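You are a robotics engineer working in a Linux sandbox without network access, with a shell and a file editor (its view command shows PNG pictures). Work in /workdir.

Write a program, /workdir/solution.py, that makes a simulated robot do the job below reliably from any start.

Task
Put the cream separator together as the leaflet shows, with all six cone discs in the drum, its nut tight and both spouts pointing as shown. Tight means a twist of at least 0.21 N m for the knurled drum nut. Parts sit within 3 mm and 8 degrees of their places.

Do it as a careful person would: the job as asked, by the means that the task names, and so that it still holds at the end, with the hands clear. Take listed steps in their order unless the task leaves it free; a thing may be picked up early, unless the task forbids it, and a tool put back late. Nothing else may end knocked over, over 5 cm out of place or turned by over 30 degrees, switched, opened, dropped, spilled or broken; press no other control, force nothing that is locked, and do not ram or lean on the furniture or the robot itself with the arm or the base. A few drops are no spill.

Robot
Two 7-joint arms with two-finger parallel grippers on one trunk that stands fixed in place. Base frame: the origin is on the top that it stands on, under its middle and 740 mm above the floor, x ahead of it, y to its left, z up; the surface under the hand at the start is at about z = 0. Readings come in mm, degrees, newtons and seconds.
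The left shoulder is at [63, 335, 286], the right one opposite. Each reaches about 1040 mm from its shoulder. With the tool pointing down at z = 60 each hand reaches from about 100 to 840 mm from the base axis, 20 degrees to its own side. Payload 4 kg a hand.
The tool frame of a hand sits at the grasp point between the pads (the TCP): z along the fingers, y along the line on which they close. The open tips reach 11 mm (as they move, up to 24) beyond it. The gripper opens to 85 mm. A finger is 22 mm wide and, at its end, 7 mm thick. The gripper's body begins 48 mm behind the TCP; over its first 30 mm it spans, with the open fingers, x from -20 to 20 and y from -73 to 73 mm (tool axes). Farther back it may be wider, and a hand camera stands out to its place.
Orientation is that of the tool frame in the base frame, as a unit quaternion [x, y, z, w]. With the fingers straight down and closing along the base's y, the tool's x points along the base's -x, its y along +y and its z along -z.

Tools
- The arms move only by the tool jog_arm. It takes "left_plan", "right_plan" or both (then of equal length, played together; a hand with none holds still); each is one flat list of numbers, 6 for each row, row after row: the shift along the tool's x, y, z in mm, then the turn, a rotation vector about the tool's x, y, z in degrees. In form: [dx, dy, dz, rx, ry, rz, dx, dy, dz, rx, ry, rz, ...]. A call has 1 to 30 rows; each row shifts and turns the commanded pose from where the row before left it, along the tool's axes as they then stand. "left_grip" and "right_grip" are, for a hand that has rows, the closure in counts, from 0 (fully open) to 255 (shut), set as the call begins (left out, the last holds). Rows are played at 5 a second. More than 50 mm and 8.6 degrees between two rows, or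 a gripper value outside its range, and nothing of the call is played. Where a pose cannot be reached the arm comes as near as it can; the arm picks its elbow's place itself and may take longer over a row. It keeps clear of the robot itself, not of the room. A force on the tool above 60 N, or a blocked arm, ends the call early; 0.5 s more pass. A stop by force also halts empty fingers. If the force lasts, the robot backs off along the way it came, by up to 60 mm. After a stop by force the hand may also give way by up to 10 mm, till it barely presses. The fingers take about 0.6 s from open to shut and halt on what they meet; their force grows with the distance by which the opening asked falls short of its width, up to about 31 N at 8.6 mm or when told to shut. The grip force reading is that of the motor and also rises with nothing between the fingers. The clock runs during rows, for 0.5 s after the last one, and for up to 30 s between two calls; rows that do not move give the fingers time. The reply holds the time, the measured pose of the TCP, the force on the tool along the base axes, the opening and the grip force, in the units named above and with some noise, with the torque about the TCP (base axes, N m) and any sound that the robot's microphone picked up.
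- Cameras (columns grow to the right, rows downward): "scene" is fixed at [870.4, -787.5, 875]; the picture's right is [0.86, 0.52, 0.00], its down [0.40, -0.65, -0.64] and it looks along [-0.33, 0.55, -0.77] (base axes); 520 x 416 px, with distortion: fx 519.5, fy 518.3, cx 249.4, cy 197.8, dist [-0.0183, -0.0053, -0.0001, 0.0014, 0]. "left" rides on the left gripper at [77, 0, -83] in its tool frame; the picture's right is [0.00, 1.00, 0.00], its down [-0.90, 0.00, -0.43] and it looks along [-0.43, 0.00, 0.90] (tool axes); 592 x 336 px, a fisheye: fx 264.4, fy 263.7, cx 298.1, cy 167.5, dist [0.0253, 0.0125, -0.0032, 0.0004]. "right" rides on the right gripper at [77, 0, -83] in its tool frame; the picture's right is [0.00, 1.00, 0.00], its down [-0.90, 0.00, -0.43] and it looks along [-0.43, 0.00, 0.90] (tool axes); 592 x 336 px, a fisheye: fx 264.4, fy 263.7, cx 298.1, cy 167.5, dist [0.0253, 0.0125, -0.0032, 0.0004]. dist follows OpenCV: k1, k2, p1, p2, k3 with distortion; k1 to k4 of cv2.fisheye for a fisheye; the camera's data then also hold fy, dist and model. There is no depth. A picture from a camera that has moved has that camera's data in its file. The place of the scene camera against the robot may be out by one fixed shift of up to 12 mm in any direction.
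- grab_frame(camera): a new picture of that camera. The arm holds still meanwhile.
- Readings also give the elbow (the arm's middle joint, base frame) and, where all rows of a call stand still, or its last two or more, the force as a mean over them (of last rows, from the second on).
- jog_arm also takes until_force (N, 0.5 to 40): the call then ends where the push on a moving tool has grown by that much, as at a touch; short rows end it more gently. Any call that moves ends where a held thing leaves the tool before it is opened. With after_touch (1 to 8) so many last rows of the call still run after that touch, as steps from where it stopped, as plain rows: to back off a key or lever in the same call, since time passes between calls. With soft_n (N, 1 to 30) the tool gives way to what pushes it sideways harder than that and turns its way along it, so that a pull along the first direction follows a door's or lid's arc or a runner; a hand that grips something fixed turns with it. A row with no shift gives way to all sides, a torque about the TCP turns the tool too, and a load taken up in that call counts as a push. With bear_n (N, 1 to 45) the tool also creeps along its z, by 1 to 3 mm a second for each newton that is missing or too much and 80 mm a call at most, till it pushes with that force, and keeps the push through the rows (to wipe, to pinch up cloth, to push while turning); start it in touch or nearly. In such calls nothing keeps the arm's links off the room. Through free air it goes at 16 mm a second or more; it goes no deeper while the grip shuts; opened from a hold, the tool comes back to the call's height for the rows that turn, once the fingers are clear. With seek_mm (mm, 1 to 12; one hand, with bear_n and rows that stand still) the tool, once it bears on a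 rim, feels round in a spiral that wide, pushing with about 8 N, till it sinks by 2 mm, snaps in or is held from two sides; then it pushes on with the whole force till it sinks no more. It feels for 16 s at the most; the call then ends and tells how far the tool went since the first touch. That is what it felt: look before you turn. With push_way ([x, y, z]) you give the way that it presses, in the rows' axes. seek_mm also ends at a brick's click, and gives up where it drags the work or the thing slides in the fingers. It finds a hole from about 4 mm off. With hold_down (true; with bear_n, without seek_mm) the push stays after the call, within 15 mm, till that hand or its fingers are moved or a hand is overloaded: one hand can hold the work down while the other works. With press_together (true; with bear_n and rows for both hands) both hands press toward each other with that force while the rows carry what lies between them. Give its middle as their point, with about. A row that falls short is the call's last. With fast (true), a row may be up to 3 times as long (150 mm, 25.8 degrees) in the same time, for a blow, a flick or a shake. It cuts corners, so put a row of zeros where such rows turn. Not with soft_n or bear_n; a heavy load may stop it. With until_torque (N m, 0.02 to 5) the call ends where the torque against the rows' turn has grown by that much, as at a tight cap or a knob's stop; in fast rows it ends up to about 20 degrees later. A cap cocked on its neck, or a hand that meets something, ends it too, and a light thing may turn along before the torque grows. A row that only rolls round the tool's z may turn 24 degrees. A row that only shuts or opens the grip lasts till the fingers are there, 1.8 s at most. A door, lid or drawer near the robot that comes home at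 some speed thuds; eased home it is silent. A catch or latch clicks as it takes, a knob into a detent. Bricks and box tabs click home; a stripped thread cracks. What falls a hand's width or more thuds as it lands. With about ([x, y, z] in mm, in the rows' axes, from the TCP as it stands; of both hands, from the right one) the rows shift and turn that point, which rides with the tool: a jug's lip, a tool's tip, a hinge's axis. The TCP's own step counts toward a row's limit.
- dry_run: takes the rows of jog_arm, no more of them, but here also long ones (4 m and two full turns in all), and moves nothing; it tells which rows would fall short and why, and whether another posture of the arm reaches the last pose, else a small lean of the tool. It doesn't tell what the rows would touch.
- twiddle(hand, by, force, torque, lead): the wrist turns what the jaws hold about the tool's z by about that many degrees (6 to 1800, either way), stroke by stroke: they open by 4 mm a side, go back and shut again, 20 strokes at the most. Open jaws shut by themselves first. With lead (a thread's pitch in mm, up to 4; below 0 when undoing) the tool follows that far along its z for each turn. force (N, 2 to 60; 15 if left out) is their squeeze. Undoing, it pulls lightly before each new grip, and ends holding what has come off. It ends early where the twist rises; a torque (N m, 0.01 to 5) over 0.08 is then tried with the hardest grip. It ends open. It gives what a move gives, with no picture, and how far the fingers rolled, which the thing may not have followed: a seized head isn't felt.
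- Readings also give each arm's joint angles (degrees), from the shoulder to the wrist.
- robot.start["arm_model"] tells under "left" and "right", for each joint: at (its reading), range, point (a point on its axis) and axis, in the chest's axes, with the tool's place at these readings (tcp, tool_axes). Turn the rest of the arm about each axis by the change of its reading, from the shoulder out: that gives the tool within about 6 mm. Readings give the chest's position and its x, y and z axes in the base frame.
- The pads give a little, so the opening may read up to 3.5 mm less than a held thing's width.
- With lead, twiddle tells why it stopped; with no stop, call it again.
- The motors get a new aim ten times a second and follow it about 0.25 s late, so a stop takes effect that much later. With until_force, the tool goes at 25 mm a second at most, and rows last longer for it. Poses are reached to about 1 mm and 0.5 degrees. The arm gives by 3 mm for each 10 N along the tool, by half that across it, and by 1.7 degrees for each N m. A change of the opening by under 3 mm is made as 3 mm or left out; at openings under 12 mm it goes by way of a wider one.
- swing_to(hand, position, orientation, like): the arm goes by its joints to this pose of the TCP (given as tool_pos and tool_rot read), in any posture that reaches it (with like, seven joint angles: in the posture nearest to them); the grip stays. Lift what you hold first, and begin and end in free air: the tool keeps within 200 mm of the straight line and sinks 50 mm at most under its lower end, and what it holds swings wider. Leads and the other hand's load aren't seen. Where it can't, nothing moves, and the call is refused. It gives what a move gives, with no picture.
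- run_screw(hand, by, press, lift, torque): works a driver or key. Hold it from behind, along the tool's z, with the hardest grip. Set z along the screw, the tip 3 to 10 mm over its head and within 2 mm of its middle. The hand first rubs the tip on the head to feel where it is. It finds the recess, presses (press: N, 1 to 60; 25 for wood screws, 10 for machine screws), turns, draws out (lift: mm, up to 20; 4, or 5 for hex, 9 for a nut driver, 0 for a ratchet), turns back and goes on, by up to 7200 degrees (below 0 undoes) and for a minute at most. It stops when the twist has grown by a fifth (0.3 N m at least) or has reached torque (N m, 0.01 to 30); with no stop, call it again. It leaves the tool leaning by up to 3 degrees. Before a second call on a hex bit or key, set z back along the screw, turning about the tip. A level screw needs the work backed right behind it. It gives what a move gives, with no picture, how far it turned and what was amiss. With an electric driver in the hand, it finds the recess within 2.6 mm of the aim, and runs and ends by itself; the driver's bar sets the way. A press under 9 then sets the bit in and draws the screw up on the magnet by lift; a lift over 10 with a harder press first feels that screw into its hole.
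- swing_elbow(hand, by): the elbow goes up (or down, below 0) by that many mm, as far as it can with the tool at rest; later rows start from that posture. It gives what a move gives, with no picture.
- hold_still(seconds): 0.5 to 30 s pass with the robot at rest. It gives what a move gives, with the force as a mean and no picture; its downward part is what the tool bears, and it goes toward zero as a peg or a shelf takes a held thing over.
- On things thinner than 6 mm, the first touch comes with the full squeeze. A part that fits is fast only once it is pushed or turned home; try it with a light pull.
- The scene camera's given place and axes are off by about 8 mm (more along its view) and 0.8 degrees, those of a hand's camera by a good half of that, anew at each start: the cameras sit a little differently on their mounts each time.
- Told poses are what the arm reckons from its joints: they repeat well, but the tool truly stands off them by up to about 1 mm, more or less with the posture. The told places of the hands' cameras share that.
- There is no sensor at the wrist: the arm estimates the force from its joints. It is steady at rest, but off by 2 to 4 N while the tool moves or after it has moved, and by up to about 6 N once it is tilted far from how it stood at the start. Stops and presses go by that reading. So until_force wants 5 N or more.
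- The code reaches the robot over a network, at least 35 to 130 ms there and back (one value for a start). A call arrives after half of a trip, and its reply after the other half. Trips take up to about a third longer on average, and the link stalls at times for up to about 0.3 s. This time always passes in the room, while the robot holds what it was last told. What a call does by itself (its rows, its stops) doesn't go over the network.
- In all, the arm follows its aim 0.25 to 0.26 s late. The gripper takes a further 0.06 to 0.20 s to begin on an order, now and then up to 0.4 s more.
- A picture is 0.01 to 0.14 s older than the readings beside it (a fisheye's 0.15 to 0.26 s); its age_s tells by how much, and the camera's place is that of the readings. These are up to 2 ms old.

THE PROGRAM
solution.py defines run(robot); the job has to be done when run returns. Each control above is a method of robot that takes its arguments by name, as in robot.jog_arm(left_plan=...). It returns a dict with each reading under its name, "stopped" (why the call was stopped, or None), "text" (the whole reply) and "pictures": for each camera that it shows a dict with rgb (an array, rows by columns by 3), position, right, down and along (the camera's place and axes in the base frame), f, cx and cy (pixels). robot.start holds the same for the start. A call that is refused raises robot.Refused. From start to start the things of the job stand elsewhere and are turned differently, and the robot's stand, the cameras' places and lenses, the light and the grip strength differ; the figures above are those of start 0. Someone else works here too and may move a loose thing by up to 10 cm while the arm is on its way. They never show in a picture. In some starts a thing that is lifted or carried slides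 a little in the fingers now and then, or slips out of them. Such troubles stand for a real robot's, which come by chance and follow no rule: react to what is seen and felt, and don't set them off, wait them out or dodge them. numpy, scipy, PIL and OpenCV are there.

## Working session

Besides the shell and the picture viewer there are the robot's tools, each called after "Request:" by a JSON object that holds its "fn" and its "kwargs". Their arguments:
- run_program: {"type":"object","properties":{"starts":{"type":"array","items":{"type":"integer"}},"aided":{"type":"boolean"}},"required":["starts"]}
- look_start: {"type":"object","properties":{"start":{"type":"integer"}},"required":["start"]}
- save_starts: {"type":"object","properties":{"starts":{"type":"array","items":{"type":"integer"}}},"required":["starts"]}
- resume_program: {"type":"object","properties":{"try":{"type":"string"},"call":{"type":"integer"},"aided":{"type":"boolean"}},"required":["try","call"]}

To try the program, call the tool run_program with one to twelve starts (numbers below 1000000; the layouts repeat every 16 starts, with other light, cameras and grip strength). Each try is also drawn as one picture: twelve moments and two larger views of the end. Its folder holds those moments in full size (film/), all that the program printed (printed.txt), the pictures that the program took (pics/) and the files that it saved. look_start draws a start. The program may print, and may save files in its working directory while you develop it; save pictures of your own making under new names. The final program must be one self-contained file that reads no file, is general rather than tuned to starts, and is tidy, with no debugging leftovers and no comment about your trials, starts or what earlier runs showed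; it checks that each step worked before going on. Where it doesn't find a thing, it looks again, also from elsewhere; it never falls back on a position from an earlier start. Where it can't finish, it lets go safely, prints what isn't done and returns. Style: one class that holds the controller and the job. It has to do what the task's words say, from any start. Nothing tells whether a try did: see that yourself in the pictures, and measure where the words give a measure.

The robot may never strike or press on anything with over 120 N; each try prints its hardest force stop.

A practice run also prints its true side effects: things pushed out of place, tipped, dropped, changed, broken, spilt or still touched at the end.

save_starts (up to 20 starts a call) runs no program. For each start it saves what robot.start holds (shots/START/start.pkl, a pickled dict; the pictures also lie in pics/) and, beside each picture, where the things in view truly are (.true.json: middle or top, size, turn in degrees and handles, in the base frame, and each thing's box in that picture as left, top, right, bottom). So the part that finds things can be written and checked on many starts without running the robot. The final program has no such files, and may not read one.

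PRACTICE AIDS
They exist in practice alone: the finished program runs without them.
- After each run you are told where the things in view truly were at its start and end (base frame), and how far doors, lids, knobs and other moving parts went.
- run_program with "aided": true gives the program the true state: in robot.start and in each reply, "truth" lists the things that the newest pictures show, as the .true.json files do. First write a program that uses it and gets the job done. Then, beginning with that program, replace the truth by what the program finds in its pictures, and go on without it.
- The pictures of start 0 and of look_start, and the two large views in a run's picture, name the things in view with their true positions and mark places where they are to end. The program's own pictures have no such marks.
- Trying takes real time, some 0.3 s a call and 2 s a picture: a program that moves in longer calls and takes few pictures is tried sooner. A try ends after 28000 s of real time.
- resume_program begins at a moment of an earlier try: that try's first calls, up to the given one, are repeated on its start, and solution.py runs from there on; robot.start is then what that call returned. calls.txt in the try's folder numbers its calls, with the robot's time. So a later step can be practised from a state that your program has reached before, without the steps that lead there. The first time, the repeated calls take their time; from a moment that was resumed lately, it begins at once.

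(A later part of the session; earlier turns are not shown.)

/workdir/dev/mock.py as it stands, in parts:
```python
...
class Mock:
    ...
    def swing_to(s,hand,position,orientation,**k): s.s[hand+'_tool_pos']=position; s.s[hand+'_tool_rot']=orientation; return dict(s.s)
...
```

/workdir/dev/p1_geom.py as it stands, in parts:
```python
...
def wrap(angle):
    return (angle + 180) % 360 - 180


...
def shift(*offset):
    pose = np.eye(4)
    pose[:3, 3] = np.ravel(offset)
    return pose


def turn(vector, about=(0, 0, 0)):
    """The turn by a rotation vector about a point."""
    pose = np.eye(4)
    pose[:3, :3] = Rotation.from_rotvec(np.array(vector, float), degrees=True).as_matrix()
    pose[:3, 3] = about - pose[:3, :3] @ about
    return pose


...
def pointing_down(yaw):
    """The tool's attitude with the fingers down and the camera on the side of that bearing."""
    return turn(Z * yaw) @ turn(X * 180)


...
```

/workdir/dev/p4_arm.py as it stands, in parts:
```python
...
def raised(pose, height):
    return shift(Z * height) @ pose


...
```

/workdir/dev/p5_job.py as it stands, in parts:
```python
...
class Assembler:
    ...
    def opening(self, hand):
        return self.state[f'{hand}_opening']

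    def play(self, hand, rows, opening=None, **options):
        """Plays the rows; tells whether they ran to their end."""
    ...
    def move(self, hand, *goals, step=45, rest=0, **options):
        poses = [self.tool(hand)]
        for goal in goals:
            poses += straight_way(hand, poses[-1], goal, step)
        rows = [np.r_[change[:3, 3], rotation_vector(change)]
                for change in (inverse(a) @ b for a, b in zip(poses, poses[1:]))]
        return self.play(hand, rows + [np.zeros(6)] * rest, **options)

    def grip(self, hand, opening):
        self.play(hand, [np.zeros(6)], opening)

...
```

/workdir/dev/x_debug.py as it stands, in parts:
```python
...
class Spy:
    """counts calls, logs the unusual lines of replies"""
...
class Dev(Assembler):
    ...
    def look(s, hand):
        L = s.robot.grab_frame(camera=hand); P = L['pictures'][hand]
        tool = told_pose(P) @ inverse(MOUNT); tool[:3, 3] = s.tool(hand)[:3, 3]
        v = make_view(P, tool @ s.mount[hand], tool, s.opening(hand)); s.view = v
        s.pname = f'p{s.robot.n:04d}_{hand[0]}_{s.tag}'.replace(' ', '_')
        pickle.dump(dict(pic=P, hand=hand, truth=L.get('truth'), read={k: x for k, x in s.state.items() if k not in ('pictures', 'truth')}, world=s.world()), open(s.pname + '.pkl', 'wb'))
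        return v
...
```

```bash
cd /workdir/dev; cat x_debug.py build.sh; echo ------; cat e6.py; echo -----; cat e9.py; echo -----; cat e12.py; echo ----; cat e13.py; echo; cat pv.py pc.py mock.py lab.py
```

```text
import pickle, time as _time
np.set_printoptions(suppress=True, linewidth=200, precision=2)
def fmt(p): return f'{p[:3,3].round(2)} z{(p[:3,2][:2]*57.3).round(1)} yaw {bearing(p[:3,0]):.1f}'
class Spy:
    """counts calls, logs the unusual lines of replies"""
    def __init__(s, robot, n=0): s.r, s.n, s.start, s.Refused = robot, n, robot.start, robot.Refused; s.truth = {}; s.note(robot.start)
    def note(s, L):
        for t in L.get('truth') or []:
            if t['name'] != 'cone disc': s.truth[t['name']] = t
            else:
                s.truth['discs'] = [d for d in s.truth.get('discs', []) if np.linalg.norm(np.subtract(t['centre'], d['centre'])) > 2] + [t]
    def __getattr__(s, name):
        def call(**kw):
            L = getattr(s.r, name)(**kw); s.n += 1; s.note(L); s.last = L
            extra = [l for l in L['text'].split('\n') if l and not l.startswith(('left_', 'right_', 'chest', 'time', 'truth', 'hardest', 'stops so')) and 'joints allow' not in l]
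            if extra and name != 'grab_frame': print(f'   ![{s.n}]', ' | '.join(extra).replace('the force on the tool changed by as much as was asked; the commanded pose now lies on the row\'s line, as far along as the tool got', 'touch')[:420])
            return L
        return call
class Dev(Assembler):
    tag = ''; cheat = True
    def look(s, hand):
        L = s.robot.grab_frame(camera=hand); P = L['pictures'][hand]
        tool = told_pose(P) @ inverse(MOUNT); tool[:3, 3] = s.tool(hand)[:3, 3]
        v = make_view(P, tool @ s.mount[hand], tool, s.opening(hand)); s.view = v
        s.pname = f'p{s.robot.n:04d}_{hand[0]}_{s.tag}'.replace(' ', '_')
        pickle.dump(dict(pic=P, hand=hand, truth=L.get('truth'), read={k: x for k, x in s.state.items() if k not in ('pictures', 'truth')}, world=s.world()), open(s.pname + '.pkl', 'wb'))
        return v
    def world(s): return {k: x for k, x in vars(s).items() if k not in ('robot', 'state', 'view')}
    def snap(s, name):
        pickle.dump((s.world(), s.robot.truth), open(f'snap{s.robot.n}.pkl', 'wb')); print(f'== snap {s.robot.n} t={s.state["time"]} {name}')
    def restore(s, f):
        w, s.robot.truth = pickle.load(open(f, 'rb')); vars(s).update(w); s.robot.n = int(f.split('snap')[-1][:-4])
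    def show(s, h, tag=''):
        L = s.state
        print(f'  {tag} pos', L[h + '_tool_pos'], 'open', L[h + '_opening'], L[h + '_finger_force'], 'q', [int(x) for x in L[h + '_joint angles']], 'elb', round(L[h + '_elbow'][2] - elbow_for(h, s.tool(h))[0][2]))
    def tru(s, name):
        t = s.robot.truth.get({'cone disc': 'discs'}.get(name, name))
        if t is None: return
        if name == 'cone disc': print('  truth', [(d['centre'], d['tilt']) for d in s.robot.last.get('truth') or [] if d['name'] == name and d['centre'][2] > 60])
        else: print('  truth', t['centre'], 'yaw', t['yaw'], 'tilt', t['tilt'], t['foot_top_z'])
    def locate(s, hand, thing):
        t = None
        if s.cheat and thing.kind in ('drum bottom', 'drum hood', 'float'):
            t = [t for t in s.robot.grab_frame(camera=hand).get('truth') or [] if t['name'] == thing.kind]
        if t and np.linalg.norm(t[0]['centre'][:2] - thing.pose[:2, 3]) > 6:
            print('  MOVED', t[0]['centre']); thing.pose = shift(*t[0]['centre'][:2], t[0]['foot_top_z'][0]); s.travel(hand, s.plan(s.step, thing, [hand]).above)
        a = thing.pose; r = super().locate(hand, thing); print(f'  locate {r:.2f}', fmt(thing.pose), 'moved', (thing.pose - a)[:3, 3].round(1), s.pname); return r
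    def sight_load(s, hand, step):
        a, b = s.load.held, s.stand[hand]; r = super().sight_load(hand, step); d = s.load.held @ inverse(a)
        print('  sight', np.round(r, 2), 'held d', (s.load.held - a)[:3, 3].round(2), rotation_vector(d).round(1), 'stand d', (s.stand[hand] - b)[:3, 3].round(2), 'open', s.opening(hand), s.pname); return r
    def settle(s, hand, goal):
        n = s.robot.n; e0 = (s.tool(hand) - goal)[:3, 3]; super().settle(hand, goal)
        (s.robot.n > n) and print('  settle', e0.round(1), '->', (s.tool(hand) - goal)[:3, 3].round(2), rotation_vector(s.tool(hand) @ inverse(goal)).round(2), s.robot.n - n)
    def from_truth(s):
        T = s.robot.truth; s.things = []
        def add(kind, pose): s.things.append(SimpleNamespace(kind=kind, pose=pose))
        def at(t, off=(0, 0, 0), yaw=0):
            c = np.array(t['centre'], float) + apply(turn(Z * t['yaw']), off); c[2] = t['foot_top_z'][0]; return shift(c) @ turn(Z * (t['yaw'] + yaw))
        for k in ('drum bottom', 'sealing ring', 'drum hood', 'float', 'float chamber', 'milk tank'): add(k, at(T[k]))
        for d in T['discs']: add('cone disc', at(d))
        add('skim milk spout', at(T['skim milk spout'], (13.5, 19, 0), 230)); add('cream spout', at(T['cream spout'], (-13.5, 19, 0), 310))
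        c = T['crank']; add('crank', shift(c['centre']) @ turn(Z * (c['yaw'] - 90)) @ shift(27, -34.5, 0) @ turn(-X * 90) @ turn(Z * 180))
        p = at(T['sealing ring'], (85, 80, 0)); p[2, 3] = 10; add('tap', p)
        return at(T['separator stand'], (-11, 0, 0))
    def begin(s, i):
        s.step = step = LEAFLET[i]; s.tag = step.kind; return step, [t for t in s.things if t.kind == step.kind][0]
    def rel(s, h, goal, tag=''):
        print(' ', tag, 'off', (s.tool(h) - goal)[:3, 3].round(2), rotation_vector(s.tool(h) @ inverse(goal)).round(1), 'F', s.state[h + '_force'], 'T', s.state[h + '_wrist_torque'], 'open', s.opening(h), 't', s.state['time'], 'n', s.robot.n)
    def trial(s, i):
        step, thing = s.begin(i); print('--', i, step.kind)
        plan = s.pick(step, thing); h = plan.hand
        goal = s.line_up(h, step, plan.yaw); s.show(h, h + ' lined')
        short = s.push(h, raised(goal, step.drop - 1.5 * (not step.drop)), -Z, 8); s.rel(h, goal, 'down')
        if short > 2.5:
            s.look(h); s.snap('stuck'); s.bear(h, -Z, 8, seek_mm=3); s.rel(h, goal, 'sought')
        s.let_go(h, step); s.fitted.append(step); s.move(h, raised(s.tool(h), step.entry + 10)); s.look(h); s.tru(step.kind); s.snap(step.kind)
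#!/bin/bash
cd /workdir/dev; cat p1_geom.py p2_shapes.py p3_vision.py p4_arm.py p5_job.py "$@" > ../solution.py; python3 -c "import ast;ast.parse(open('../solution.py').read())"
------
def run(robot):
    b = Dev(Spy(robot))
    for h, ys in (('left', (120, 400)), ('right', (-520, -230))):
        vs = []
        for y in ys:
            b.tag = 'over'; b.travel(h, shift(590, y, 300) @ pointing_down(0)); vs.append(b.look(h))
        b.mount[h] = mount_from_pads(vs)
        if h == 'left': b.park(h)
    S = b.from_truth(); b.things.append(SimpleNamespace(kind='drum nut', pose=shift(454, -534, 0)))
    b.tag = 'cal'
    print(b.measure_stand('right', S), fmt(b.stand['right'])); b.park('right')
    print(b.measure_stand('left', S), fmt(b.stand['left']))
    b.snap('calibrated')
    step = CRANK; b.tag = step.kind; thing = [t for t in b.things if t.kind == step.kind][0]
    plan = b.pick(step, thing); h = plan.hand; b.show(h, 'picked'); b.look(h)
    b.snap('picked')
    goal = b.line_up(h, step, plan.yaw); b.show(h, 'lined'); b.look(h)
    b.snap('lined')
    way = b.stand[h][:3, :3] @ step.way
    print('short', b.push(h, shift(way * 8) @ goal, way)); b.show(h, 'pushed'); b.look(h); b.tru('crank')
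    b.snap('pushed')
-----
def run(robot):
    b = Dev(Spy(robot)); b.restore('/workdir/runs/009_start4/snap44.pkl'); h='left'; step=CRANK
    for k in range(6):
        b.sight_load(h, step)
        goal = b.seat_for(h, step, b.load.held); way = b.stand[h][:3, :3] @ step.way
        b.move(h, shift(-way * 35) @ goal, step=10); b.settle(h, shift(-way * 35) @ goal)
        short = b.push(h, shift(way * 1) @ goal, way, 5); b.rel(h, goal, 'pushed')
        if short < 3: break
        if short > 28: b.move(h, shift(-way * 36) @ goal, step=10)
    b.let_go(h, step); b.fitted.append(step)
    b.move(h, b.tool(h) @ shift(0, 0, -45), step=15); b.show(h, 'back'); b.tag='check'; b.look(h); b.tru('crank'); b.tru('separator stand')
    b.snap('crank done')
    step, thing = b.begin(1)
    plan = b.pick(step, thing); h = plan.hand; b.show(h, 'picked'); print(h, plan.yaw)
    goal = b.line_up(h, step, plan.yaw); b.show(h, 'lined'); b.tru('drum bottom')
    b.snap('lined')
    b.push(h, raised(goal, -1), -Z, 5); b.rel(h, goal, 'touch')
    b.snap('touch')
    for k in range(10):
        axis = b.stand[h][:3, 3]; change = inverse(b.tool(h)) @ turn(Z * 2, axis) @ b.tool(h)
        b.bear(h, -Z, 5, [np.r_[change[:3, 3], rotation_vector(change)]] * 5); b.rel(h, goal, 'turn')
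        if (b.tool(h) - goal)[2, 3] < 7: break
    b.look(h); b.tru('drum bottom'); b.tru('separator stand'); b.tru('crank')
    b.snap('turned')
-----
def run(robot):
    b = Dev(Spy(robot)); h='right'; rng = np.random.default_rng(int(abs(robot.start['right_tool_pos'][0]) * 10))
    import sys, io; out = open('log.txt', 'w'); sys.stdout = io.StringIO()
    b.move(h, shift(520, -400, 300) @ pointing_down(0)); b.look(h)
    R = lambda: b.robot.truth['sealing ring']
    c = np.array(R()['centre']); tool = shift(c[0], c[1], 22 - 8 + 19.4) @ pointing_down(0)
    b.move(h, raised(tool, 130), opening=70); b.look(h); c = np.array(R()['centre'])
    def o(): x = R(); return f"[{b.opening(h)} {b.state[h+'_finger_force']} slip {(b.tool(h)-tool)[2,3] - x['centre'][2] + 24:.0f} t{x['tilt']}]"
    b.move(h, raised(tool, 15), rest=1)
    for k in range(12):
        w = rng.choice([57.9, 57.55, 57.2]); pre = rng.choice([62, 67])
        b.grip(h, pre); b.move(h, tool, step=8, rest=1)
        b.play(h, [np.zeros(6)], w); s = f'{w} {pre} {o()} y{(b.tool(h)-tool)[1,3]:.1f}'
        b.play(h, [np.r_[0, 0, -16, 0, 0, 0]]); s += o()
        if R()['centre'][2] > 32:
            b.play(h, [np.zeros(6)] * 3); s += o()
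        if R()['centre'][2] > 36:
            up = b.tool(h); b.move(h, raised(up, 150), shift(0, 130, 150) @ up @ turn(Z * 25), rest=2); s += ' carried' + o()
            b.move(h, raised(up, 150), raised(up, 20), rest=1); s += o()
        z = R()['centre'][2]
        if z > 30: b.move(h, raised(tool, (b.tool(h)-tool)[2,3] + 28 - z), step=8, rest=1)
        print(s, file=out, flush=True)
        b.grip(h, 66)
        if R()['tilt'] > 3 or np.abs(np.array(R()['centre']) - c).max() > 2.5: print('lost', R(), file=out); break
    out.close()
----
def run(robot):
    b = Dev(Spy(robot)); b.restore('/workdir/runs/014_start4/snap86.pkl')
    for i in range(2, 9): b.trial(i)

"""pv.py run n1 n2 ...: saved pictures with the program's belief at that time (before the fit) or of the next picture (+)"""
import sys, glob, pickle, os
exec(''.join(open('/workdir/dev/'+f).read() for f in ('p1_geom.py','p2_shapes.py','p3_vision.py','p4_arm.py','p5_job.py','x_debug.py')))
from prof import pack
def pload(f):
    d=pickle.load(open(f,'rb')); b=Dev.__new__(Dev); vars(b).update(d['world']); h=d['hand']; b.state=d['read']
    tool=told_pose(d['pic'])@inverse(MOUNT); tool[:3,3]=d['read'][h+'_tool_pos']
    v=make_view(d['pic'],tool@b.mount[h],tool,d['read'][h+'_opening']); v.rgb=d['pic']['rgb']; v.name=os.path.basename(f)[:-4]; v.hand=h; v.truth=d['truth']
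    return v,b
def draw(v,bodies,crop=(148,20,448,320),s=2.1,cols=None):
    im=cv2.resize(v.rgb[crop[1]:crop[3],crop[0]:crop[2]],None,fx=s,fy=s,interpolation=cv2.INTER_CUBIC)
    for i,(sh,p) in enumerate(bodies):
        px=traced(v,sh,p,[b for j,b in enumerate(bodies) if j!=i])[1]
        for u in ((px-crop[:2]+0.5)*s-0.5): cv2.circle(im,tuple(np.round(u*8).astype(int)),7,(cols[i] if cols else (0,255,0)),-1,cv2.LINE_AA,3)
    cv2.putText(im,v.name,(2,14),0,0.5,(0,0,255),2); return im
def belief(v,b):
    B=b.bodies(machine=False)+(b.machine(v.hand) if v.hand in b.stand else []); c=[(0,255,0)]*len(B)
    if b.load: B.append((SHAPES[b.load.kind],v.tool@b.load.held)); c.append((0,255,255))
    return B,c
def find(run,n): return glob.glob(f'/workdir/runs/{run}/p{int(n):04d}_*.pkl')[0]
if __name__=='__main__':
    run=sys.argv[1]; ims=[]; full='full' in sys.argv; raw='raw' in sys.argv
    for a in sys.argv[2:]:
        if a in('full','raw'): continue
        if ':' in a: run,a=a.split(':')
        v,b=pload(find(run,a)); B,c=belief(v,b)
        ims.append(draw(v,[] if raw else B,cols=c,**(dict(crop=(0,0,592,336),s=1.6) if full else {})))
    pack(ims,'/workdir/v/a.png')
"""pc.py run x0 y0 x1 y1 scale [n...]: raw crops"""
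from pv import *
run=sys.argv[1]; c=tuple(map(int,sys.argv[2:6])); s=float(sys.argv[6]); ns=[a for a in sys.argv[7:] if a!='fit']
fs=[find(*(n.split(':') if ':' in n else (run,n))) for n in ns] or sorted(glob.glob(f'/workdir/runs/{run}/p0*.pkl'))
ims=[]
for f in fs:
    v,b=pload(f); B,col=belief(v,b) if 'fit' in sys.argv else ([],None); ims.append(draw(v,B,crop=c,s=s,cols=col))
pack(ims,'/workdir/v/a.png',1600)
"""kinematic stand-in: catches crashes only"""
import sys, os, pickle, glob, numpy as np
from scipy.spatial.transform import Rotation
G={}; exec(compile(open('/workdir/solution.py').read(),'solution.py','exec'),G)
class Mock:
    Refused=type('Refused',(Exception,),{})
    def __init__(s,d):
        s.s=pickle.load(open('/workdir/shots/4/start.pkl','rb')); s.pic={h:pickle.load(open(f'{d}/{h[0]}_over0.pkl','rb'))['pic'] for h in('left','right')}
        s.s['truth']=[t for f in glob.glob(d+'/?_over*.pkl') for t in pickle.load(open(f,'rb'))['truth']]; s.s.update(stopped=None,text=''); s.start=dict(s.s); s.rows=0
    def pose(s,h):
        p=G['shift'](s.s[h+'_tool_pos']); p[:3,:3]=Rotation.from_quat(s.s[h+'_tool_rot']).as_matrix(); return p
    def jog_arm(s,**k):
        for h in('left','right'):
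            if h+'_plan' in k:
                p=s.pose(h); R=np.reshape(k[h+'_plan'],(-1,6)); assert len(R)<=30
                for r in R:
                    assert np.linalg.norm(r[:3])<=50 and (np.linalg.norm(r[3:])<=8.6 or np.linalg.norm(r[3:5])<1e-6 and abs(r[5])<=24),r
                    p=p@G['motion'](r)
                    if G['slack'](h,p)<-2: print('slack',h,round(G['slack'](h,p)),p[:3,3].round())
                s.s[h+'_tool_pos']=list(p[:3,3]); s.s[h+'_tool_rot']=Rotation.from_matrix(p[:3,:3]).as_quat(); s.s['time']+=.2*len(R)+.6
                if h+'_grip' in k: s.s[h+'_opening']=85.3-.3345*k[h+'_grip']
        return dict(s.s)
    def grab_frame(s,camera):
        P=dict(s.pic[camera]); c=s.pose(camera)@G['MOUNT']; P.update(position=c[:3,3],right=c[:3,0],down=c[:3,1],along=c[:3,2],rgb=np.full_like(P['rgb'],128))
        return dict(s.s,pictures={camera:P})
    def swing_to(s,hand,position,orientation,**k): s.s[hand+'_tool_pos']=position; s.s[hand+'_tool_rot']=orientation; return dict(s.s)
    def __getattr__(s,n): return lambda **k: dict(s.s)
G['mount_from_pads']=lambda v:G['MOUNT']; G['slide']=lambda v,sh,p,o,*a,**k:-np.linalg.norm(o,axis=1)
os.makedirs('/tmp/mock',exist_ok=True); os.chdir('/tmp/mock'); G['run'](Mock('/workdir/runs/006_start4'))
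import pickle, glob, os, sys, numpy as np, cv2
exec(''.join(open(os.path.join(os.path.dirname(os.path.abspath(__file__)), f)).read() for f in ('p1_geom.py', 'p2_shapes.py', 'p3_vision.py')))
from prof import pack
from cam import save
def lview(f, mount=MOUNT):
    d = pickle.load(open(f, 'rb')); h = d.get('hand') or {'l': 'left', 'r': 'right'}[os.path.basename(f)[0]]
    tool = told_pose(d['pic']) @ inverse(MOUNT); tool[:3, 3] = d['read'][h + '_tool_pos']
    v = make_view(d['pic'], tool @ mount, tool, d['read'][h + '_opening']); v.rgb = d['pic']['rgb']; v.name = os.path.basename(f)[:-4]; v.truth = d.get('truth'); v.hand = h
    return v
def overlay(v, bodies, s=3, pad=15, others=(), size=None, text=''):
    px = [traced(v, sh, p, others)[1] for sh, p in bodies]; px = np.vstack(px)
    if not len(px): return np.zeros((50, 50, 3), np.uint8)
    lo = np.maximum(px.min(0).astype(int) - pad, 0); hi = np.minimum(px.max(0).astype(int) + pad, v.rgb.shape[1::-1])
    if size: s = size / max(hi - lo)
    im = cv2.resize(v.rgb[lo[1]:hi[1], lo[0]:hi[0]], None, fx=s, fy=s, interpolation=cv2.INTER_CUBIC)
    for u in ((px - lo + 0.5) * s - 0.5): cv2.circle(im, tuple(np.round(u * 8).astype(int)), 8, (0, 255, 0), -1, cv2.LINE_AA, 3)
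    cv2.putText(im, text or getattr(v, 'name', ''), (2, 12), 0, 0.45, (0, 0, 255), 1)
    return im
def at(x, y, z, yaw=0): return shift(x, y, z) @ turn(Z * yaw)
def fmt(p): return f'{p[:3,3].round(2)} tilt {tilt_of(p):.1f} yaw {bearing(p[:3,0]):.1f}'
```

View /workdir/start0/pics/000_scene.png

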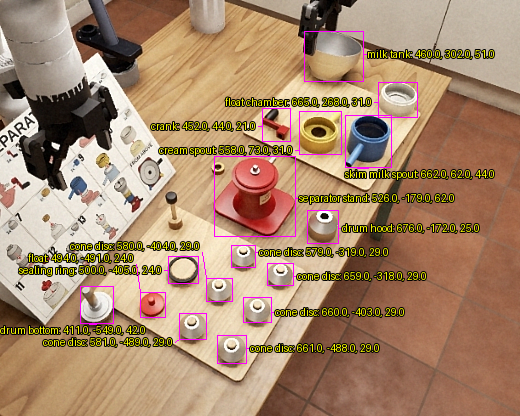

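```bash
cd /workdir/dev; cat > e14.py <<'EOF'
def run(robot):
    b = Dev(Spy(robot)); h='right'; rng = np.random.default_rng(int(abs(robot.start['right_tool_pos'][0]) * 10))
    import sys, io; out = open('log.txt', 'w'); sys.stdout = open('spy.txt', 'w')
    q = Rotation.from_matrix(pointing_down(0)[:3,:3]).as_quat().tolist()
    try:
        b.state = b.robot.swing_to(hand=h, position=[520, -400, 320], orientation=q, like=[-5, 28, 6, 68, -4, 84, 8]); print('swing', b.state['time'], b.state['stopped'], b.state[h+'_joint angles'], file=out)
    except robot.Refused as e: print('refused', e, file=out)
    b.move(h, shift(520, -400, 300) @ pointing_down(0)); b.look(h)
    R = lambda: b.robot.truth['sealing ring']
    c = np.array(R()['centre']); yaw = R()['yaw'] - 90 + 15
    tool = shift(c[0], c[1], 22 - 8 + 19.4) @ pointing_down(yaw)
    b.move(h, raised(tool, 130), opening=70); b.look(h); c = np.array(R()['centre'])
    def o(): x = R(); return f"[{b.opening(h)} {b.state[h+'_finger_force']} slip {(b.tool(h)-tool)[2,3] - x['centre'][2] + 24:.0f} t{x['tilt']} y{x['yaw']}]"
    b.move(h, raised(tool, 15), rest=1)
    for k in range(8):
        w = rng.choice([55.9, 55.55, 55.2, 54.55, 53.9])
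        tool = shift(tool[:3, 3]) @ pointing_down(wrap((R()['yaw'] + 15) * 12) / 12)
        b.grip(h, 64); b.move(h, tool, step=8, rest=1)
        b.play(h, [np.zeros(6)], w); s = f'{w} {o()}'
        b.play(h, [np.r_[0, 0, -16, 0, 0, 0]]); s += o()
        if R()['centre'][2] > 32:
            b.play(h, [np.zeros(6)] * 3); s += o()
        if R()['centre'][2] > 36:
            up = b.tool(h); b.move(h, raised(up, 150), shift(0, 130, 150) @ up @ turn(Z * 25), rest=2); s += ' carried' + o()
            b.move(h, raised(up, 150), raised(up, 20), rest=1); s += o()
        z = R()['centre'][2]
        if z > 30: b.move(h, raised(tool, (b.tool(h)-tool)[2,3] + 28 - z), step=8, rest=1)
        print(s, file=out, flush=True)
        b.grip(h, 66)
        if R()['tilt'] > 3 or np.abs(np.array(R()['centre']) - c).max() > 2.5: print('lost', R(), file=out); break
    out.close()
EOF
./build.sh x_debug.py e14.py
```

```text
(no output)
```

Request:
{"fn": "run_program", "kwargs": {"starts": [1,2,5,7,12,13], "aided": true}}

```text
start 1: the program ran to its end; ended at 69 s after 57 calls; force stops 0; side effects: none; picture: runs/026_start1/film.png
truly, at the start (base frame, mm): separator stand middle [550.0, -74.0, 62.0], turned 89.0 degrees; crank middle [422.0, 150.0, 21.0], turned 90.0 degrees; drum bottom middle [558.0, -480.0, 42.0], turned -127.0 degrees; sealing ring middle [523.0, -315.0, 24.0], turned 90.0 degrees; cone disc middle [683.0, -401.0, 29.0], turned 90.0 degrees; cone disc middle [683.0, -316.0, 29.0], turned 90.0 degrees; cone disc middle [684.0, -231.0, 29.0], turned 90.0 degrees; cone disc middle [603.0, -400.0, 29.0], turned 90.0 degrees; cone disc middle [603.0, -315.0, 29.0], turned 90.0 degrees; cone disc middle [604.0, -230.0,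 29.0], turned 90.0 degrees; drum hood middle [696.0, -22.0, 25.0], turned 45.0 degrees; skim milk spout middle [631.0, 178.0, 44.0], turned 40.0 degrees; cream spout middle [526.0, 184.0, 31.0], turned 140.0 degrees; float chamber middle [601.0, 351.0, 31.0], turned -105.0 degrees; float middle [415.0, -364.0, 24.0], turned -144.0 degrees; milk tank middle [367.0, 368.0, 50.0], turned 2.0 degrees
truly, at the end (base frame, mm): separator stand middle [550.0, -74.0, 62.0], turned 89.0 degrees; crank middle [422.0, 150.0, 21.0], turned 90.0 degrees; drum bottom middle [558.0, -480.0, 42.0], turned -127.0 degrees; sealing ring middle [523.0, -315.0, 24.0], turned 91.0 degrees; cone disc middle [683.0, -401.0, 29.0], turned 90.0 degrees; cone disc middle [683.0, -316.0, 29.0], turned 90.0 degrees; cone disc middle [684.0, -231.0, 29.0], turned 90.0 degrees; cone disc middle [603.0, -400.0, 29.0], turned 90.0 degrees; cone disc middle [603.0, -315.0, 29.0], turned 90.0 degrees; cone disc middle [604.0, -230.0, 29.0], turned 90.0 degrees; drum hood middle [696.0, -22.0, 25.0], turned 45.0 degrees; skim milk spout middle [631.0, 178.0, 44.0], turned 40.0 degrees; cream spout middle [526.0, 184.0, 31.0], turned 140.0 degrees; float chamber middle [601.0, 351.0, 31.0], turned -105.0 degrees; float middle [415.0, -364.0, 24.0], turned -144.0 degrees; milk tank middle [367.0, 368.0, 50.0], turned 2.0 degrees

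start 2: the program ran to its end; ended at 72 s after 57 calls; force stops 0; side effects: none; picture: runs/026_start2/film.png
truly, at the start (base frame, mm): separator stand middle [520.0, -175.0, 62.0], turned 90.0 degrees; crank middle [421.0, 56.0, 21.0], turned 80.0 degrees; drum bottom middle [496.0, -570.0, 44.0], turned -130.0 degrees; sealing ring middle [505.0, -420.0, 24.0], turned 90.0 degrees; cone disc middle [665.0, -505.0, 29.0], turned 90.0 degrees; cone disc middle [665.0, -420.0, 29.0], turned 90.0 degrees; cone disc middle [665.0, -335.0, 29.0], turned 90.0 degrees; cone disc middle [585.0, -505.0, 29.0], turned 90.0 degrees; cone disc middle [585.0, -420.0, 29.0], turned 90.0 degrees; cone disc middle [585.0, -335.0, 29.0], turned 90.0 degrees; drum hood middle [422.0, -446.0, 35.0], turned 23.0 degrees; skim milk spout middle [632.0, 48.0, 44.0], turned 30.0 degrees; cream spout middle [529.0, 72.0, 31.0], turned 130.0 degrees; float chamber middle [700.0, 283.0, 27.0], turned 91.0 degrees; float middle [588.0, -604.0, 14.0], turned 74.0 degrees; milk tank middle [483.0, 271.0, 53.0], turned 172.0 degrees
truly, at the end (base frame, mm): separator stand middle [520.0, -175.0, 62.0], turned 90.0 degrees; crank middle [421.0, 56.0, 21.0], turned 80.0 degrees; drum bottom middle [495.0, -570.0, 44.0], turned -129.0 degrees; sealing ring middle [504.0, -420.0, 24.0], turned 90.0 degrees; cone disc middle [665.0, -505.0, 29.0], turned 90.0 degrees; cone disc middle [665.0, -420.0, 29.0], turned 90.0 degrees; cone disc middle [665.0, -335.0, 29.0], turned 90.0 degrees; cone disc middle [585.0, -505.0, 29.0], turned 90.0 degrees; cone disc middle [585.0, -420.0, 29.0], turned 90.0 degrees; cone disc middle [585.0, -335.0, 29.0], turned 90.0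 degrees; drum hood middle [422.0, -446.0, 35.0], turned 23.0 degrees; skim milk spout middle [632.0, 48.0, 44.0], turned 30.0 degrees; cream spout middle [529.0, 72.0, 31.0], turned 130.0 degrees; float chamber middle [700.0, 283.0, 27.0], turned 91.0 degrees; float middle [588.0, -604.0, 14.0], turned 74.0 degrees; milk tank middle [483.0, 271.0, 53.0], turned 172.0 degrees

start 5: the program ran to its end; ended at 81 s after 61 calls; force stops 0; side effects: none; picture: runs/026_start5/film.png
truly, at the start (base frame, mm): separator stand middle [509.0, -79.0, 62.0], turned 93.0 degrees; crank middle [431.0, 138.0, 21.0], turned 92.0 degrees; drum bottom middle [401.0, -429.0, 52.0], turned 8.0 degrees; sealing ring middle [505.0, -320.0, 24.0], turned 90.0 degrees; cone disc middle [665.0, -405.0, 29.0], turned 90.0 degrees; cone disc middle [665.0, -320.0, 29.0], turned 90.0 degrees; cone disc middle [665.0, -235.0, 29.0], turned 90.0 degrees; cone disc middle [585.0, -405.0, 29.0], turned 90.0 degrees; cone disc middle [585.0, -320.0, 29.0], turned 90.0 degrees; cone disc middle [585.0, -235.0, 29.0], turned 90.0 degrees; drum hood middle [691.0, -108.0, 25.0], turned 127.0 degrees; skim milk spout middle [638.0, 174.0, 44.0], turned 42.0 degrees; cream spout middle [533.0, 175.0, 31.0], turned 142.0 degrees; float chamber middle [632.0, 433.0, 26.0], turned 9.0 degrees; float middle [498.0, -436.0, 24.0], turned 54.0 degrees; milk tank middle [491.0, 398.0, 51.0], turned 5.0 degrees
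truly, at the end (base frame, mm): separator stand middle [509.0, -79.0, 62.0], turned 93.0 degrees; crank middle [431.0, 138.0, 21.0], turned 92.0 degrees; drum bottom middle [401.0, -429.0, 52.0], turned 9.0 degrees; sealing ring middle [506.0, -320.0, 24.0], turned 90.0 degrees; cone disc middle [665.0, -405.0, 29.0], turned 90.0 degrees; cone disc middle [665.0, -320.0, 29.0], turned 90.0 degrees; cone disc middle [665.0, -235.0, 29.0], turned 90.0 degrees; cone disc middle [585.0, -405.0, 29.0], turned 90.0 degrees; cone disc middle [585.0, -320.0, 29.0], turned 90.0 degrees; cone disc middle [585.0, -235.0, 29.0], turned 90.0 degrees; drum hood middle [691.0, -108.0, 25.0], turned 127.0 degrees; skim milk spout middle [638.0, 174.0, 44.0], turned 42.0 degrees; cream spout middle [533.0, 175.0, 31.0], turned 142.0 degrees; float chamber middle [632.0, 433.0, 26.0], turned 9.0 degrees; float middle [498.0, -436.0, 24.0], turned 55.0 degrees; milk tank middle [491.0, 398.0, 51.0], turned 5.0 degrees

start 7: the program ran to its end; ended at 48 s after 39 calls; force stops 0; side effects: none; picture: runs/026_start7/film.png
truly, at the start (base frame, mm): separator stand middle [520.0, -76.0, 62.0], turned 104.0 degrees; crank middle [442.0, 171.0, 21.0], turned 88.0 degrees; drum bottom middle [569.0, -479.0, 42.0], turned 50.0 degrees; sealing ring middle [507.0, -311.0, 24.0], turned 87.0 degrees; cone disc middle [662.0, -406.0, 29.0], turned 87.0 degrees; cone disc middle [667.0, -321.0, 29.0], turned 87.0 degrees; cone disc middle [672.0, -236.0, 29.0], turned 87.0 degrees; cone disc middle [582.0, -401.0, 29.0], turned 87.0 degrees; cone disc middle [587.0, -316.0, 29.0], turned 87.0 degrees; cone disc middle [592.0, -231.0, 29.0], turned 87.0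 degrees; drum hood middle [356.0, 37.0, 25.0], turned 137.0 degrees; skim milk spout middle [652.0, 190.0, 44.0], turned 38.0 degrees; cream spout middle [547.0, 201.0, 31.0], turned 138.0 degrees; float chamber middle [654.0, 438.0, 27.0], turned 12.0 degrees; float middle [397.0, -291.0, 24.0], turned -55.0 degrees; milk tank middle [478.0, 401.0, 53.0], turned 86.0 degrees
truly, at the end (base frame, mm): separator stand middle [520.0, -76.0, 62.0], turned 104.0 degrees; crank middle [442.0, 171.0, 21.0], turned 88.0 degrees; drum bottom middle [569.0, -479.0, 42.0], turned 50.0 degrees; sealing ring middle [508.0, -310.0, 25.0], turned 85.0 degrees; cone disc middle [662.0, -406.0, 29.0], turned 87.0 degrees; cone disc middle [667.0, -321.0, 29.0], turned 87.0 degrees; cone disc middle [672.0, -236.0, 29.0], turned 87.0 degrees; cone disc middle [582.0, -401.0, 29.0], turned 87.0 degrees; cone disc middle [587.0, -316.0, 29.0], turned 87.0 degrees; cone disc middle [592.0, -231.0, 29.0], turned 87.0 degrees; drum hood middle [356.0, 37.0, 25.0], turned 137.0 degrees; skim milk spout middle [652.0, 190.0, 44.0], turned 38.0 degrees; cream spout middle [547.0, 201.0, 31.0], turned 138.0 degrees; float chamber middle [654.0, 438.0, 27.0], turned 12.0 degrees; float middle [397.0, -291.0, 24.0], turned -55.0 degrees; milk tank middle [478.0, 401.0, 53.0], turned 86.0 degrees

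start 12: the program ran to its end; ended at 71 s after 57 calls; force stops 0; side effects: none; picture: runs/026_start12/film.png
truly, at the start (base frame, mm): separator stand middle [529.0, 26.0, 62.0], turned 86.0 degrees; crank middle [430.0, 251.0, 21.0], turned 90.0 degrees; drum bottom middle [574.0, -398.0, 42.0], turned -52.0 degrees; sealing ring middle [505.0, -220.0, 24.0], turned 90.0 degrees; cone disc middle [665.0, -305.0, 29.0], turned 90.0 degrees; cone disc middle [665.0, -220.0, 29.0], turned 90.0 degrees; cone disc middle [665.0, -135.0, 29.0], turned 90.0 degrees; cone disc middle [585.0, -305.0, 29.0], turned 90.0 degrees; cone disc middle [585.0, -220.0, 29.0], turned 90.0 degrees; cone disc middle [585.0, -135.0, 29.0], turned 90.0 degrees; drum hood middle [364.0, 94.0, 25.0], turned 24.0 degrees; skim milk spout middle [639.0, 279.0, 44.0], turned 40.0 degrees; cream spout middle [534.0, 285.0, 31.0], turned 140.0 degrees; float chamber middle [680.0, 492.0, 28.0], turned -143.0 degrees; float middle [455.0, -382.0, 14.0], turned 14.0 degrees; milk tank middle [477.0, 480.0, 53.0], turned 8.0 degrees
truly, at the end (base frame, mm): separator stand middle [529.0, 26.0, 62.0], turned 86.0 degrees; crank middle [430.0, 251.0, 21.0], turned 90.0 degrees; drum bottom middle [574.0, -398.0, 42.0], turned -52.0 degrees; sealing ring middle [504.0, -221.0, 24.0], turned 90.0 degrees; cone disc middle [665.0, -305.0, 29.0], turned 90.0 degrees; cone disc middle [665.0, -220.0, 29.0], turned 90.0 degrees; cone disc middle [665.0, -135.0, 29.0], turned 90.0 degrees; cone disc middle [585.0, -305.0, 29.0], turned 90.0 degrees; cone disc middle [585.0, -220.0, 29.0], turned 90.0 degrees; cone disc middle [585.0, -135.0, 29.0], turned 90.0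 degrees; drum hood middle [364.0, 94.0, 25.0], turned 24.0 degrees; skim milk spout middle [639.0, 279.0, 44.0], turned 40.0 degrees; cream spout middle [534.0, 285.0, 31.0], turned 140.0 degrees; float chamber middle [680.0, 492.0, 28.0], turned -143.0 degrees; float middle [455.0, -382.0, 14.0], turned 14.0 degrees; milk tank middle [477.0, 480.0, 53.0], turned 8.0 degrees

start 13: the program ran to its end; ended at 35 s after 25 calls; force stops 0; side effects: none; picture: runs/026_start13/film.png
truly, at the start (base frame, mm): separator stand middle [520.0, -175.0, 62.0], turned 90.0 degrees; crank middle [434.0, 34.0, 21.0], turned 92.0 degrees; drum bottom middle [512.0, -603.0, 42.0], turned -6.0 degrees; sealing ring middle [503.0, -447.0, 24.0], turned 96.0 degrees; cone disc middle [671.0, -515.0, 29.0], turned 96.0 degrees; cone disc middle [662.0, -430.0, 29.0], turned 96.0 degrees; cone disc middle [654.0, -346.0, 29.0], turned 96.0 degrees; cone disc middle [592.0, -523.0, 29.0], turned 96.0 degrees; cone disc middle [583.0, -439.0, 29.0], turned 96.0 degrees; cone disc middle [574.0, -354.0, 29.0], turned 96.0 degrees; drum hood middle [686.0, -139.0, 25.0], turned -30.0 degrees; skim milk spout middle [642.0, 68.0, 44.0], turned 42.0 degrees; cream spout middle [537.0, 71.0, 31.0], turned 142.0 degrees; float chamber middle [683.0, 230.0, 31.0], turned 77.0 degrees; float middle [649.0, -255.0, 14.0], turned -116.0 degrees; milk tank middle [383.0, 280.0, 49.0], turned -129.0 degrees
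truly, at the end (base frame, mm): separator stand middle [520.0, -175.0, 62.0], turned 90.0 degrees; crank middle [434.0, 34.0, 21.0], turned 92.0 degrees; drum bottom middle [512.0, -603.0, 42.0], turned -6.0 degrees; sealing ring middle [504.0, -320.0, 11.0], turned 69.0 degrees; cone disc middle [671.0, -515.0, 29.0], turned 96.0 degrees; cone disc middle [662.0, -430.0, 29.0], turned 96.0 degrees; cone disc middle [653.0, -346.0, 29.0], turned 96.0 degrees; cone disc middle [592.0, -523.0, 29.0], turned 96.0 degrees; cone disc middle [583.0, -439.0, 29.0], turned 96.0 degrees; cone disc middle [574.0, -354.0, 29.0], turned 96.0 degrees; drum hood middle [686.0, -139.0, 25.0], turned -30.0 degrees; skim milk spout middle [642.0, 68.0, 44.0], turned 42.0 degrees; cream spout middle [537.0, 71.0, 31.0], turned 142.0 degrees; float chamber middle [683.0, 230.0, 31.0], turned 77.0 degrees; float middle [649.0, -255.0, 14.0], turned -116.0 degrees; milk tank middle [383.0, 280.0, 49.0], turned -129.0 degrees
```

```bash
cd /workdir/runs; for d in 026_*; do echo $d; cat $d/log.txt; done; cat 026_start1/spy.txt | head -5
```

```text
026_start1
swing 6.9 None [-5.9, 21.4, 4.4, 77.3, -1.6, 81.4, 10.3]
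55.2 [56.0 1.8 slip 1 t1 y90.0][55.7 1.1 slip 5 t0 y90.0][55.7 1.4 slip 5 t0 y90.0]
53.9 [56.0 9.4 slip 0 t0 y90.0][52.8 0.6 slip 10 t3 y90.0]
55.9 [56.4 0.1 slip 0 t0 y90.0][56.4 0.1 slip 16 t0 y90.0]
54.55 [56.0 3.9 slip 0 t1 y90.0][54.7 0.4 slip 5 t3 y91.0][54.3 0.6 slip 5 t3 y90.0]
54.55 [56.0 11.8 slip 0 t1 y90.0][53.6 0.1 slip 16 t0 y91.0]
55.9 [56.0 0.9 slip -0 t0 y91.0][55.7 0.8 slip 4 t1 y91.0][55.7 0.1 slip 4 t1 y91.0]
53.9 [56.0 8.6 slip 0 t0 y91.0][52.4 0.0 slip 16 t0 y91.0]
55.2 [56.0 0.9 slip 0 t1 y91.0][56.0 0.9 slip 2 t0 y91.0][56.0 0.3 slip 2 t0 y91.0] carried[56.0 0.8 slip 3 t0 y66.0][56.0 0.4 slip 3 t0 y91.0]
026_start12
swing 7.0 None [-6.1, 21.5, 4.0, 77.3, -1.4, 81.3, 10.1]
54.55 [55.9 3.9 slip 0 t1 y90.0][54.4 0.0 slip 16 t0 y90.0]
53.9 [55.9 7.4 slip 0 t1 y90.0][52.8 0.1 slip 16 t0 y91.0]
55.9 [55.9 0.3 slip -0 t0 y91.0][55.9 0.3 slip -0 t0 y91.0][55.9 0.2 slip 1 t0 y91.0] carried[55.9 0.7 slip 0 t0 y66.0][55.9 0.3 slip -0 t0 y91.0]
55.9 [55.9 0.4 slip 0 t0 y91.0][55.9 0.1 slip 1 t0 y91.0][55.9 0.1 slip 0 t0 y91.0] carried[55.9 0.1 slip 1 t0 y66.0][55.9 0.1 slip 1 t0 y91.0]
54.55 [55.6 5.4 slip -0 t0 y91.0][53.5 0.0 slip 16 t0 y91.0]
54.55 [55.9 9.9 slip 0 t1 y91.0][54.0 0.1 slip 16 t0 y90.0]
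55.55 [55.9 1.4 slip 0 t1 y90.0][55.6 0.6 slip 5 t4 y91.0][55.2 0.7 slip 6 t4 y91.0]
54.55 [55.9 2.9 slip 0 t1 y90.0][54.8 0.2 slip 8 t1 y90.0]
026_start13
swing 7.2 None [-6.3, 21.4, 4.1, 77.4, -1.7, 81.2, 10.6]
55.2 [55.9 1.7 slip 0 t0 y96.0][55.6 0.6 slip 5 t1 y96.0][55.1 0.1 slip 17 t0 y96.0]
53.9 [55.9 4.1 slip -0 t0 y96.0][54.1 0.1 slip 16 t0 y96.0]
55.55 [55.9 1.4 slip -0 t0 y96.0][55.6 0.9 slip 4 t0 y96.0][55.6 1.3 slip 3 t0 y96.0] carried[55.1 0.0 slip 42 t1 y71.0][55.1 0.2 slip 48 t20 y69.0]
lost {'name': 'sealing ring', 'centre': [504.0, -320.0, 11.0], 'size': [58.0, 58.0, 4.0], 'yaw': 69.0, 'tilt': 20, 'foot_top_z': [-3.0, 26.0]}
026_start2
swing 8.5 None [-6.1, 21.5, 4.4, 77.3, -1.9, 81.4, 10.4]
55.55 [56.0 1.4 slip 0 t1 y90.0][55.7 1.1 slip 4 t0 y90.0][55.3 0.1 slip 16 t0 y90.0]
54.55 [56.0 4.2 slip 0 t1 y90.0][54.3 0.1 slip 10 t1 y90.0]
55.9 [56.0 0.1 slip 0 t0 y90.0][56.0 0.1 slip 16 t0 y90.0]
54.55 [56.0 4.3 slip 1 t0 y90.0][54.0 0.0 slip 16 t0 y90.0]
53.9 [56.0 8.7 slip 0 t1 y90.0][52.8 0.6 slip 9 t1 y90.0]
55.2 [56.0 0.3 slip -0 t0 y90.0][56.0 0.8 slip -0 t0 y90.0][56.0 0.4 slip -0 t0 y90.0] carried[56.0 0.5 slip -0 t1 y65.0][56.0 0.6 slip -0 t0 y90.0]
55.2 [56.0 3.0 slip -1 t2 y90.0][55.3 0.6 slip 7 t3 y90.0][54.7 0.0 slip 16 t0 y90.0]
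55.9 [56.0 0.4 slip 0 t1 y90.0][56.0 0.6 slip 1 t1 y90.0][56.0 0.4 slip 2 t1 y90.0] carried[56.0 0.4 slip 2 t1 y65.0][56.0 0.1 slip 2 t2 y90.0]
026_start5
swing 8.9 None [-5.7, 21.6, 4.6, 77.2, -1.5, 81.4, 9.9]
54.55 [56.0 4.0 slip 1 t1 y90.0][53.9 0.1 slip 16 t0 y90.0]
54.55 [56.0 4.1 slip -0 t1 y90.0][54.5 0.4 slip 6 t2 y90.0][53.9 0.2 slip 16 t0 y90.0]
55.55 [56.0 1.9 slip -0 t1 y90.0][55.7 0.7 slip 4 t2 y90.0][55.7 0.8 slip 4 t2 y90.0]
55.55 [56.0 0.0 slip 0 t0 y90.0][56.0 0.1 slip 3 t2 y90.0][56.0 0.1 slip 3 t2 y90.0] carried[56.0 0.6 slip 3 t2 y65.0][56.0 0.9 slip 3 t2 y90.0]
53.9 [56.0 4.8 slip -0 t2 y90.0][53.9 0.1 slip 17 t0 y90.0]
54.55 [56.0 5.9 slip 0 t0 y90.0][53.6 0.1 slip 16 t1 y90.0]
55.2 [56.0 0.6 slip -0 t0 y90.0][56.0 1.2 slip -1 t0 y90.0][56.0 0.8 slip -0 t0 y90.0] carried[56.0 1.0 slip -0 t0 y65.0][56.0 1.0 slip 0 t0 y90.0]
55.9 [56.0 0.4 slip 0 t0 y90.0][56.0 0.5 slip -0 t0 y90.0][56.0 0.5 slip -0 t0 y90.0] carried[56.0 0.1 slip 0 t0 y65.0][56.0 0.0 slip -0 t0 y90.0]
026_start7
swing 7.1 None [-5.6, 21.5, 4.9, 77.2, -1.9, 81.5, 10.5]
53.9 [56.1 11.0 slip 0 t1 y87.0][52.7 0.7 slip 8 t4 y87.0]
55.9 [56.1 0.4 slip 0 t1 y86.0][56.1 0.8 slip 0 t1 y86.0][56.1 1.1 slip 0 t1 y86.0] carried[56.1 0.5 slip 1 t1 y61.0][56.1 0.4 slip 1 t1 y86.0]
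53.9 [56.1 11.3 slip -1 t3 y86.0][52.7 0.8 slip 8 t4 y86.0]
55.9 [56.1 0.9 slip 0 t0 y86.0][55.8 0.8 slip 4 t0 y86.0][55.8 1.0 slip 10 t0 y86.0]
53.9 [56.1 7.0 slip 0 t1 y86.0][54.1 0.5 slip 6 t4 y86.0][53.7 0.0 slip 15 t4 y85.0]
lost {'name': 'sealing ring', 'centre': [508.0, -310.0, 25.0], 'size': [58.0, 58.0, 4.0], 'yaw': 85.0, 'tilt': 4, 'foot_top_z': [21.0, 29.0]}
   ![17] stopped in row 1 (right hand): the held thing left the tool; the commanded pose is now the measured one
   ![35] stopped in row 1 (right hand): the held thing left the tool; the commanded pose is now the measured one
```

```bash
cd /workdir/dev
cat > e15.py <<'EOF'
def run(robot):
    b = Dev(Spy(robot)); h='right'
    import sys, io; out = open('log.txt', 'w'); sys.stdout = open('spy.txt', 'w')
    q = Rotation.from_matrix(pointing_down(0)[:3,:3]).as_quat().tolist()
    b.state = b.robot.swing_to(hand=h, position=[520, -400, 320], orientation=q, like=[-5, 28, 6, 68, -4, 84, 8])
    b.look(h)
    R = lambda: b.robot.truth['sealing ring']
    c = np.array(R()['centre']); c0 = c
    b.move(h, shift(c[0], c[1], 160) @ pointing_down(0), opening=70); b.look(h)
    def o(): x = R(); return f"[{b.opening(h)} {b.state[h+'_finger_force']} dz {b.tool(h)[2,3] - 24.6 - x['centre'][2]:.1f} t{x['tilt']} y{x['yaw']} {x['size'][:2]}]"
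    def wall(tag, floor, w, back):
        c = np.array(R()['centre']); yaw = wrap((R()['yaw'] + 15) * 12) / 12
        tool = shift(c[0], c[1], floor + 24.6) @ pointing_down(yaw) @ shift(0, 24.5, 0)
        b.move(h, raised(tool, 25), opening=20, rest=1); b.move(h, raised(tool, 4), step=12, rest=1)
        b.move(h, raised(tool, -3), step=2, until_force=5); s = f'{tag} w{w} touch {b.tool(h)[2,3]-24.45:.1f} F{b.state[h+"_force"][2]}'
        if back: b.play(h, [np.r_[0, 0, -back, 0, 0, 0]])
        b.grip(h, w); s += o(); z = b.tool(h); b.tag = tag + 'grip'; b.look(h)
        b.play(h, [np.r_[0, 0, -8, 0, 0, 0]] * 2); s += o()
        if R()['centre'][2] > c[2] + 8:
            up = b.tool(h); b.move(h, raised(up, 150), shift(0, 130, 150) @ up @ turn(Z * 25), rest=2); s += ' carried' + o(); b.tag = tag + 'held'; b.look(h)
            b.move(h, raised(up, 150), raised(up, 20), rest=1); s += o()
            b.move(h, raised(z, 1.5), step=8, rest=1)
        b.grip(h, 16); b.play(h, [np.r_[0, 0, -15, 0, 0, 0]] * 2); s += f' end {np.array(R()["centre"]) - c} t{R()["tilt"]}'
        print(s, file=out, flush=True)
    for w, back in ((0, 0), (0, 1)):
        wall('A', 25.2, w, back)
        if R()['tilt'] > 3: break
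    for k in range(5):
        c = np.array(R()['centre'])
        tool = shift(c[0], c[1], 22 - 8 + 19.4) @ pointing_down(wrap((R()['yaw'] + 15) * 12) / 12)
        b.move(h, raised(tool, 25), opening=66, rest=1); b.move(h, tool, step=8, rest=1); b.grip(h, 55.7); b.play(h, [np.r_[0, 0, -16, 0, 0, 0]]); print('hop', o(), file=out)
        if R()['centre'][2] > 32:
            there = shift(0, 78, 0) @ b.tool(h); b.move(h, there, raised(there, -19.2), step=30, rest=1); b.grip(h, 66); b.move(h, raised(there, 10)); print('hopped', R(), file=out); break
    for w, back in ((0, 1), (4, 1), (0, 0), (6, 1)):
        if R()['centre'][2] < 14 and R()['tilt'] < 3: wall('B', 10, w, back)
    out.close()
EOF
./build.sh x_debug.py e15.py
```

```text
(no output)
```

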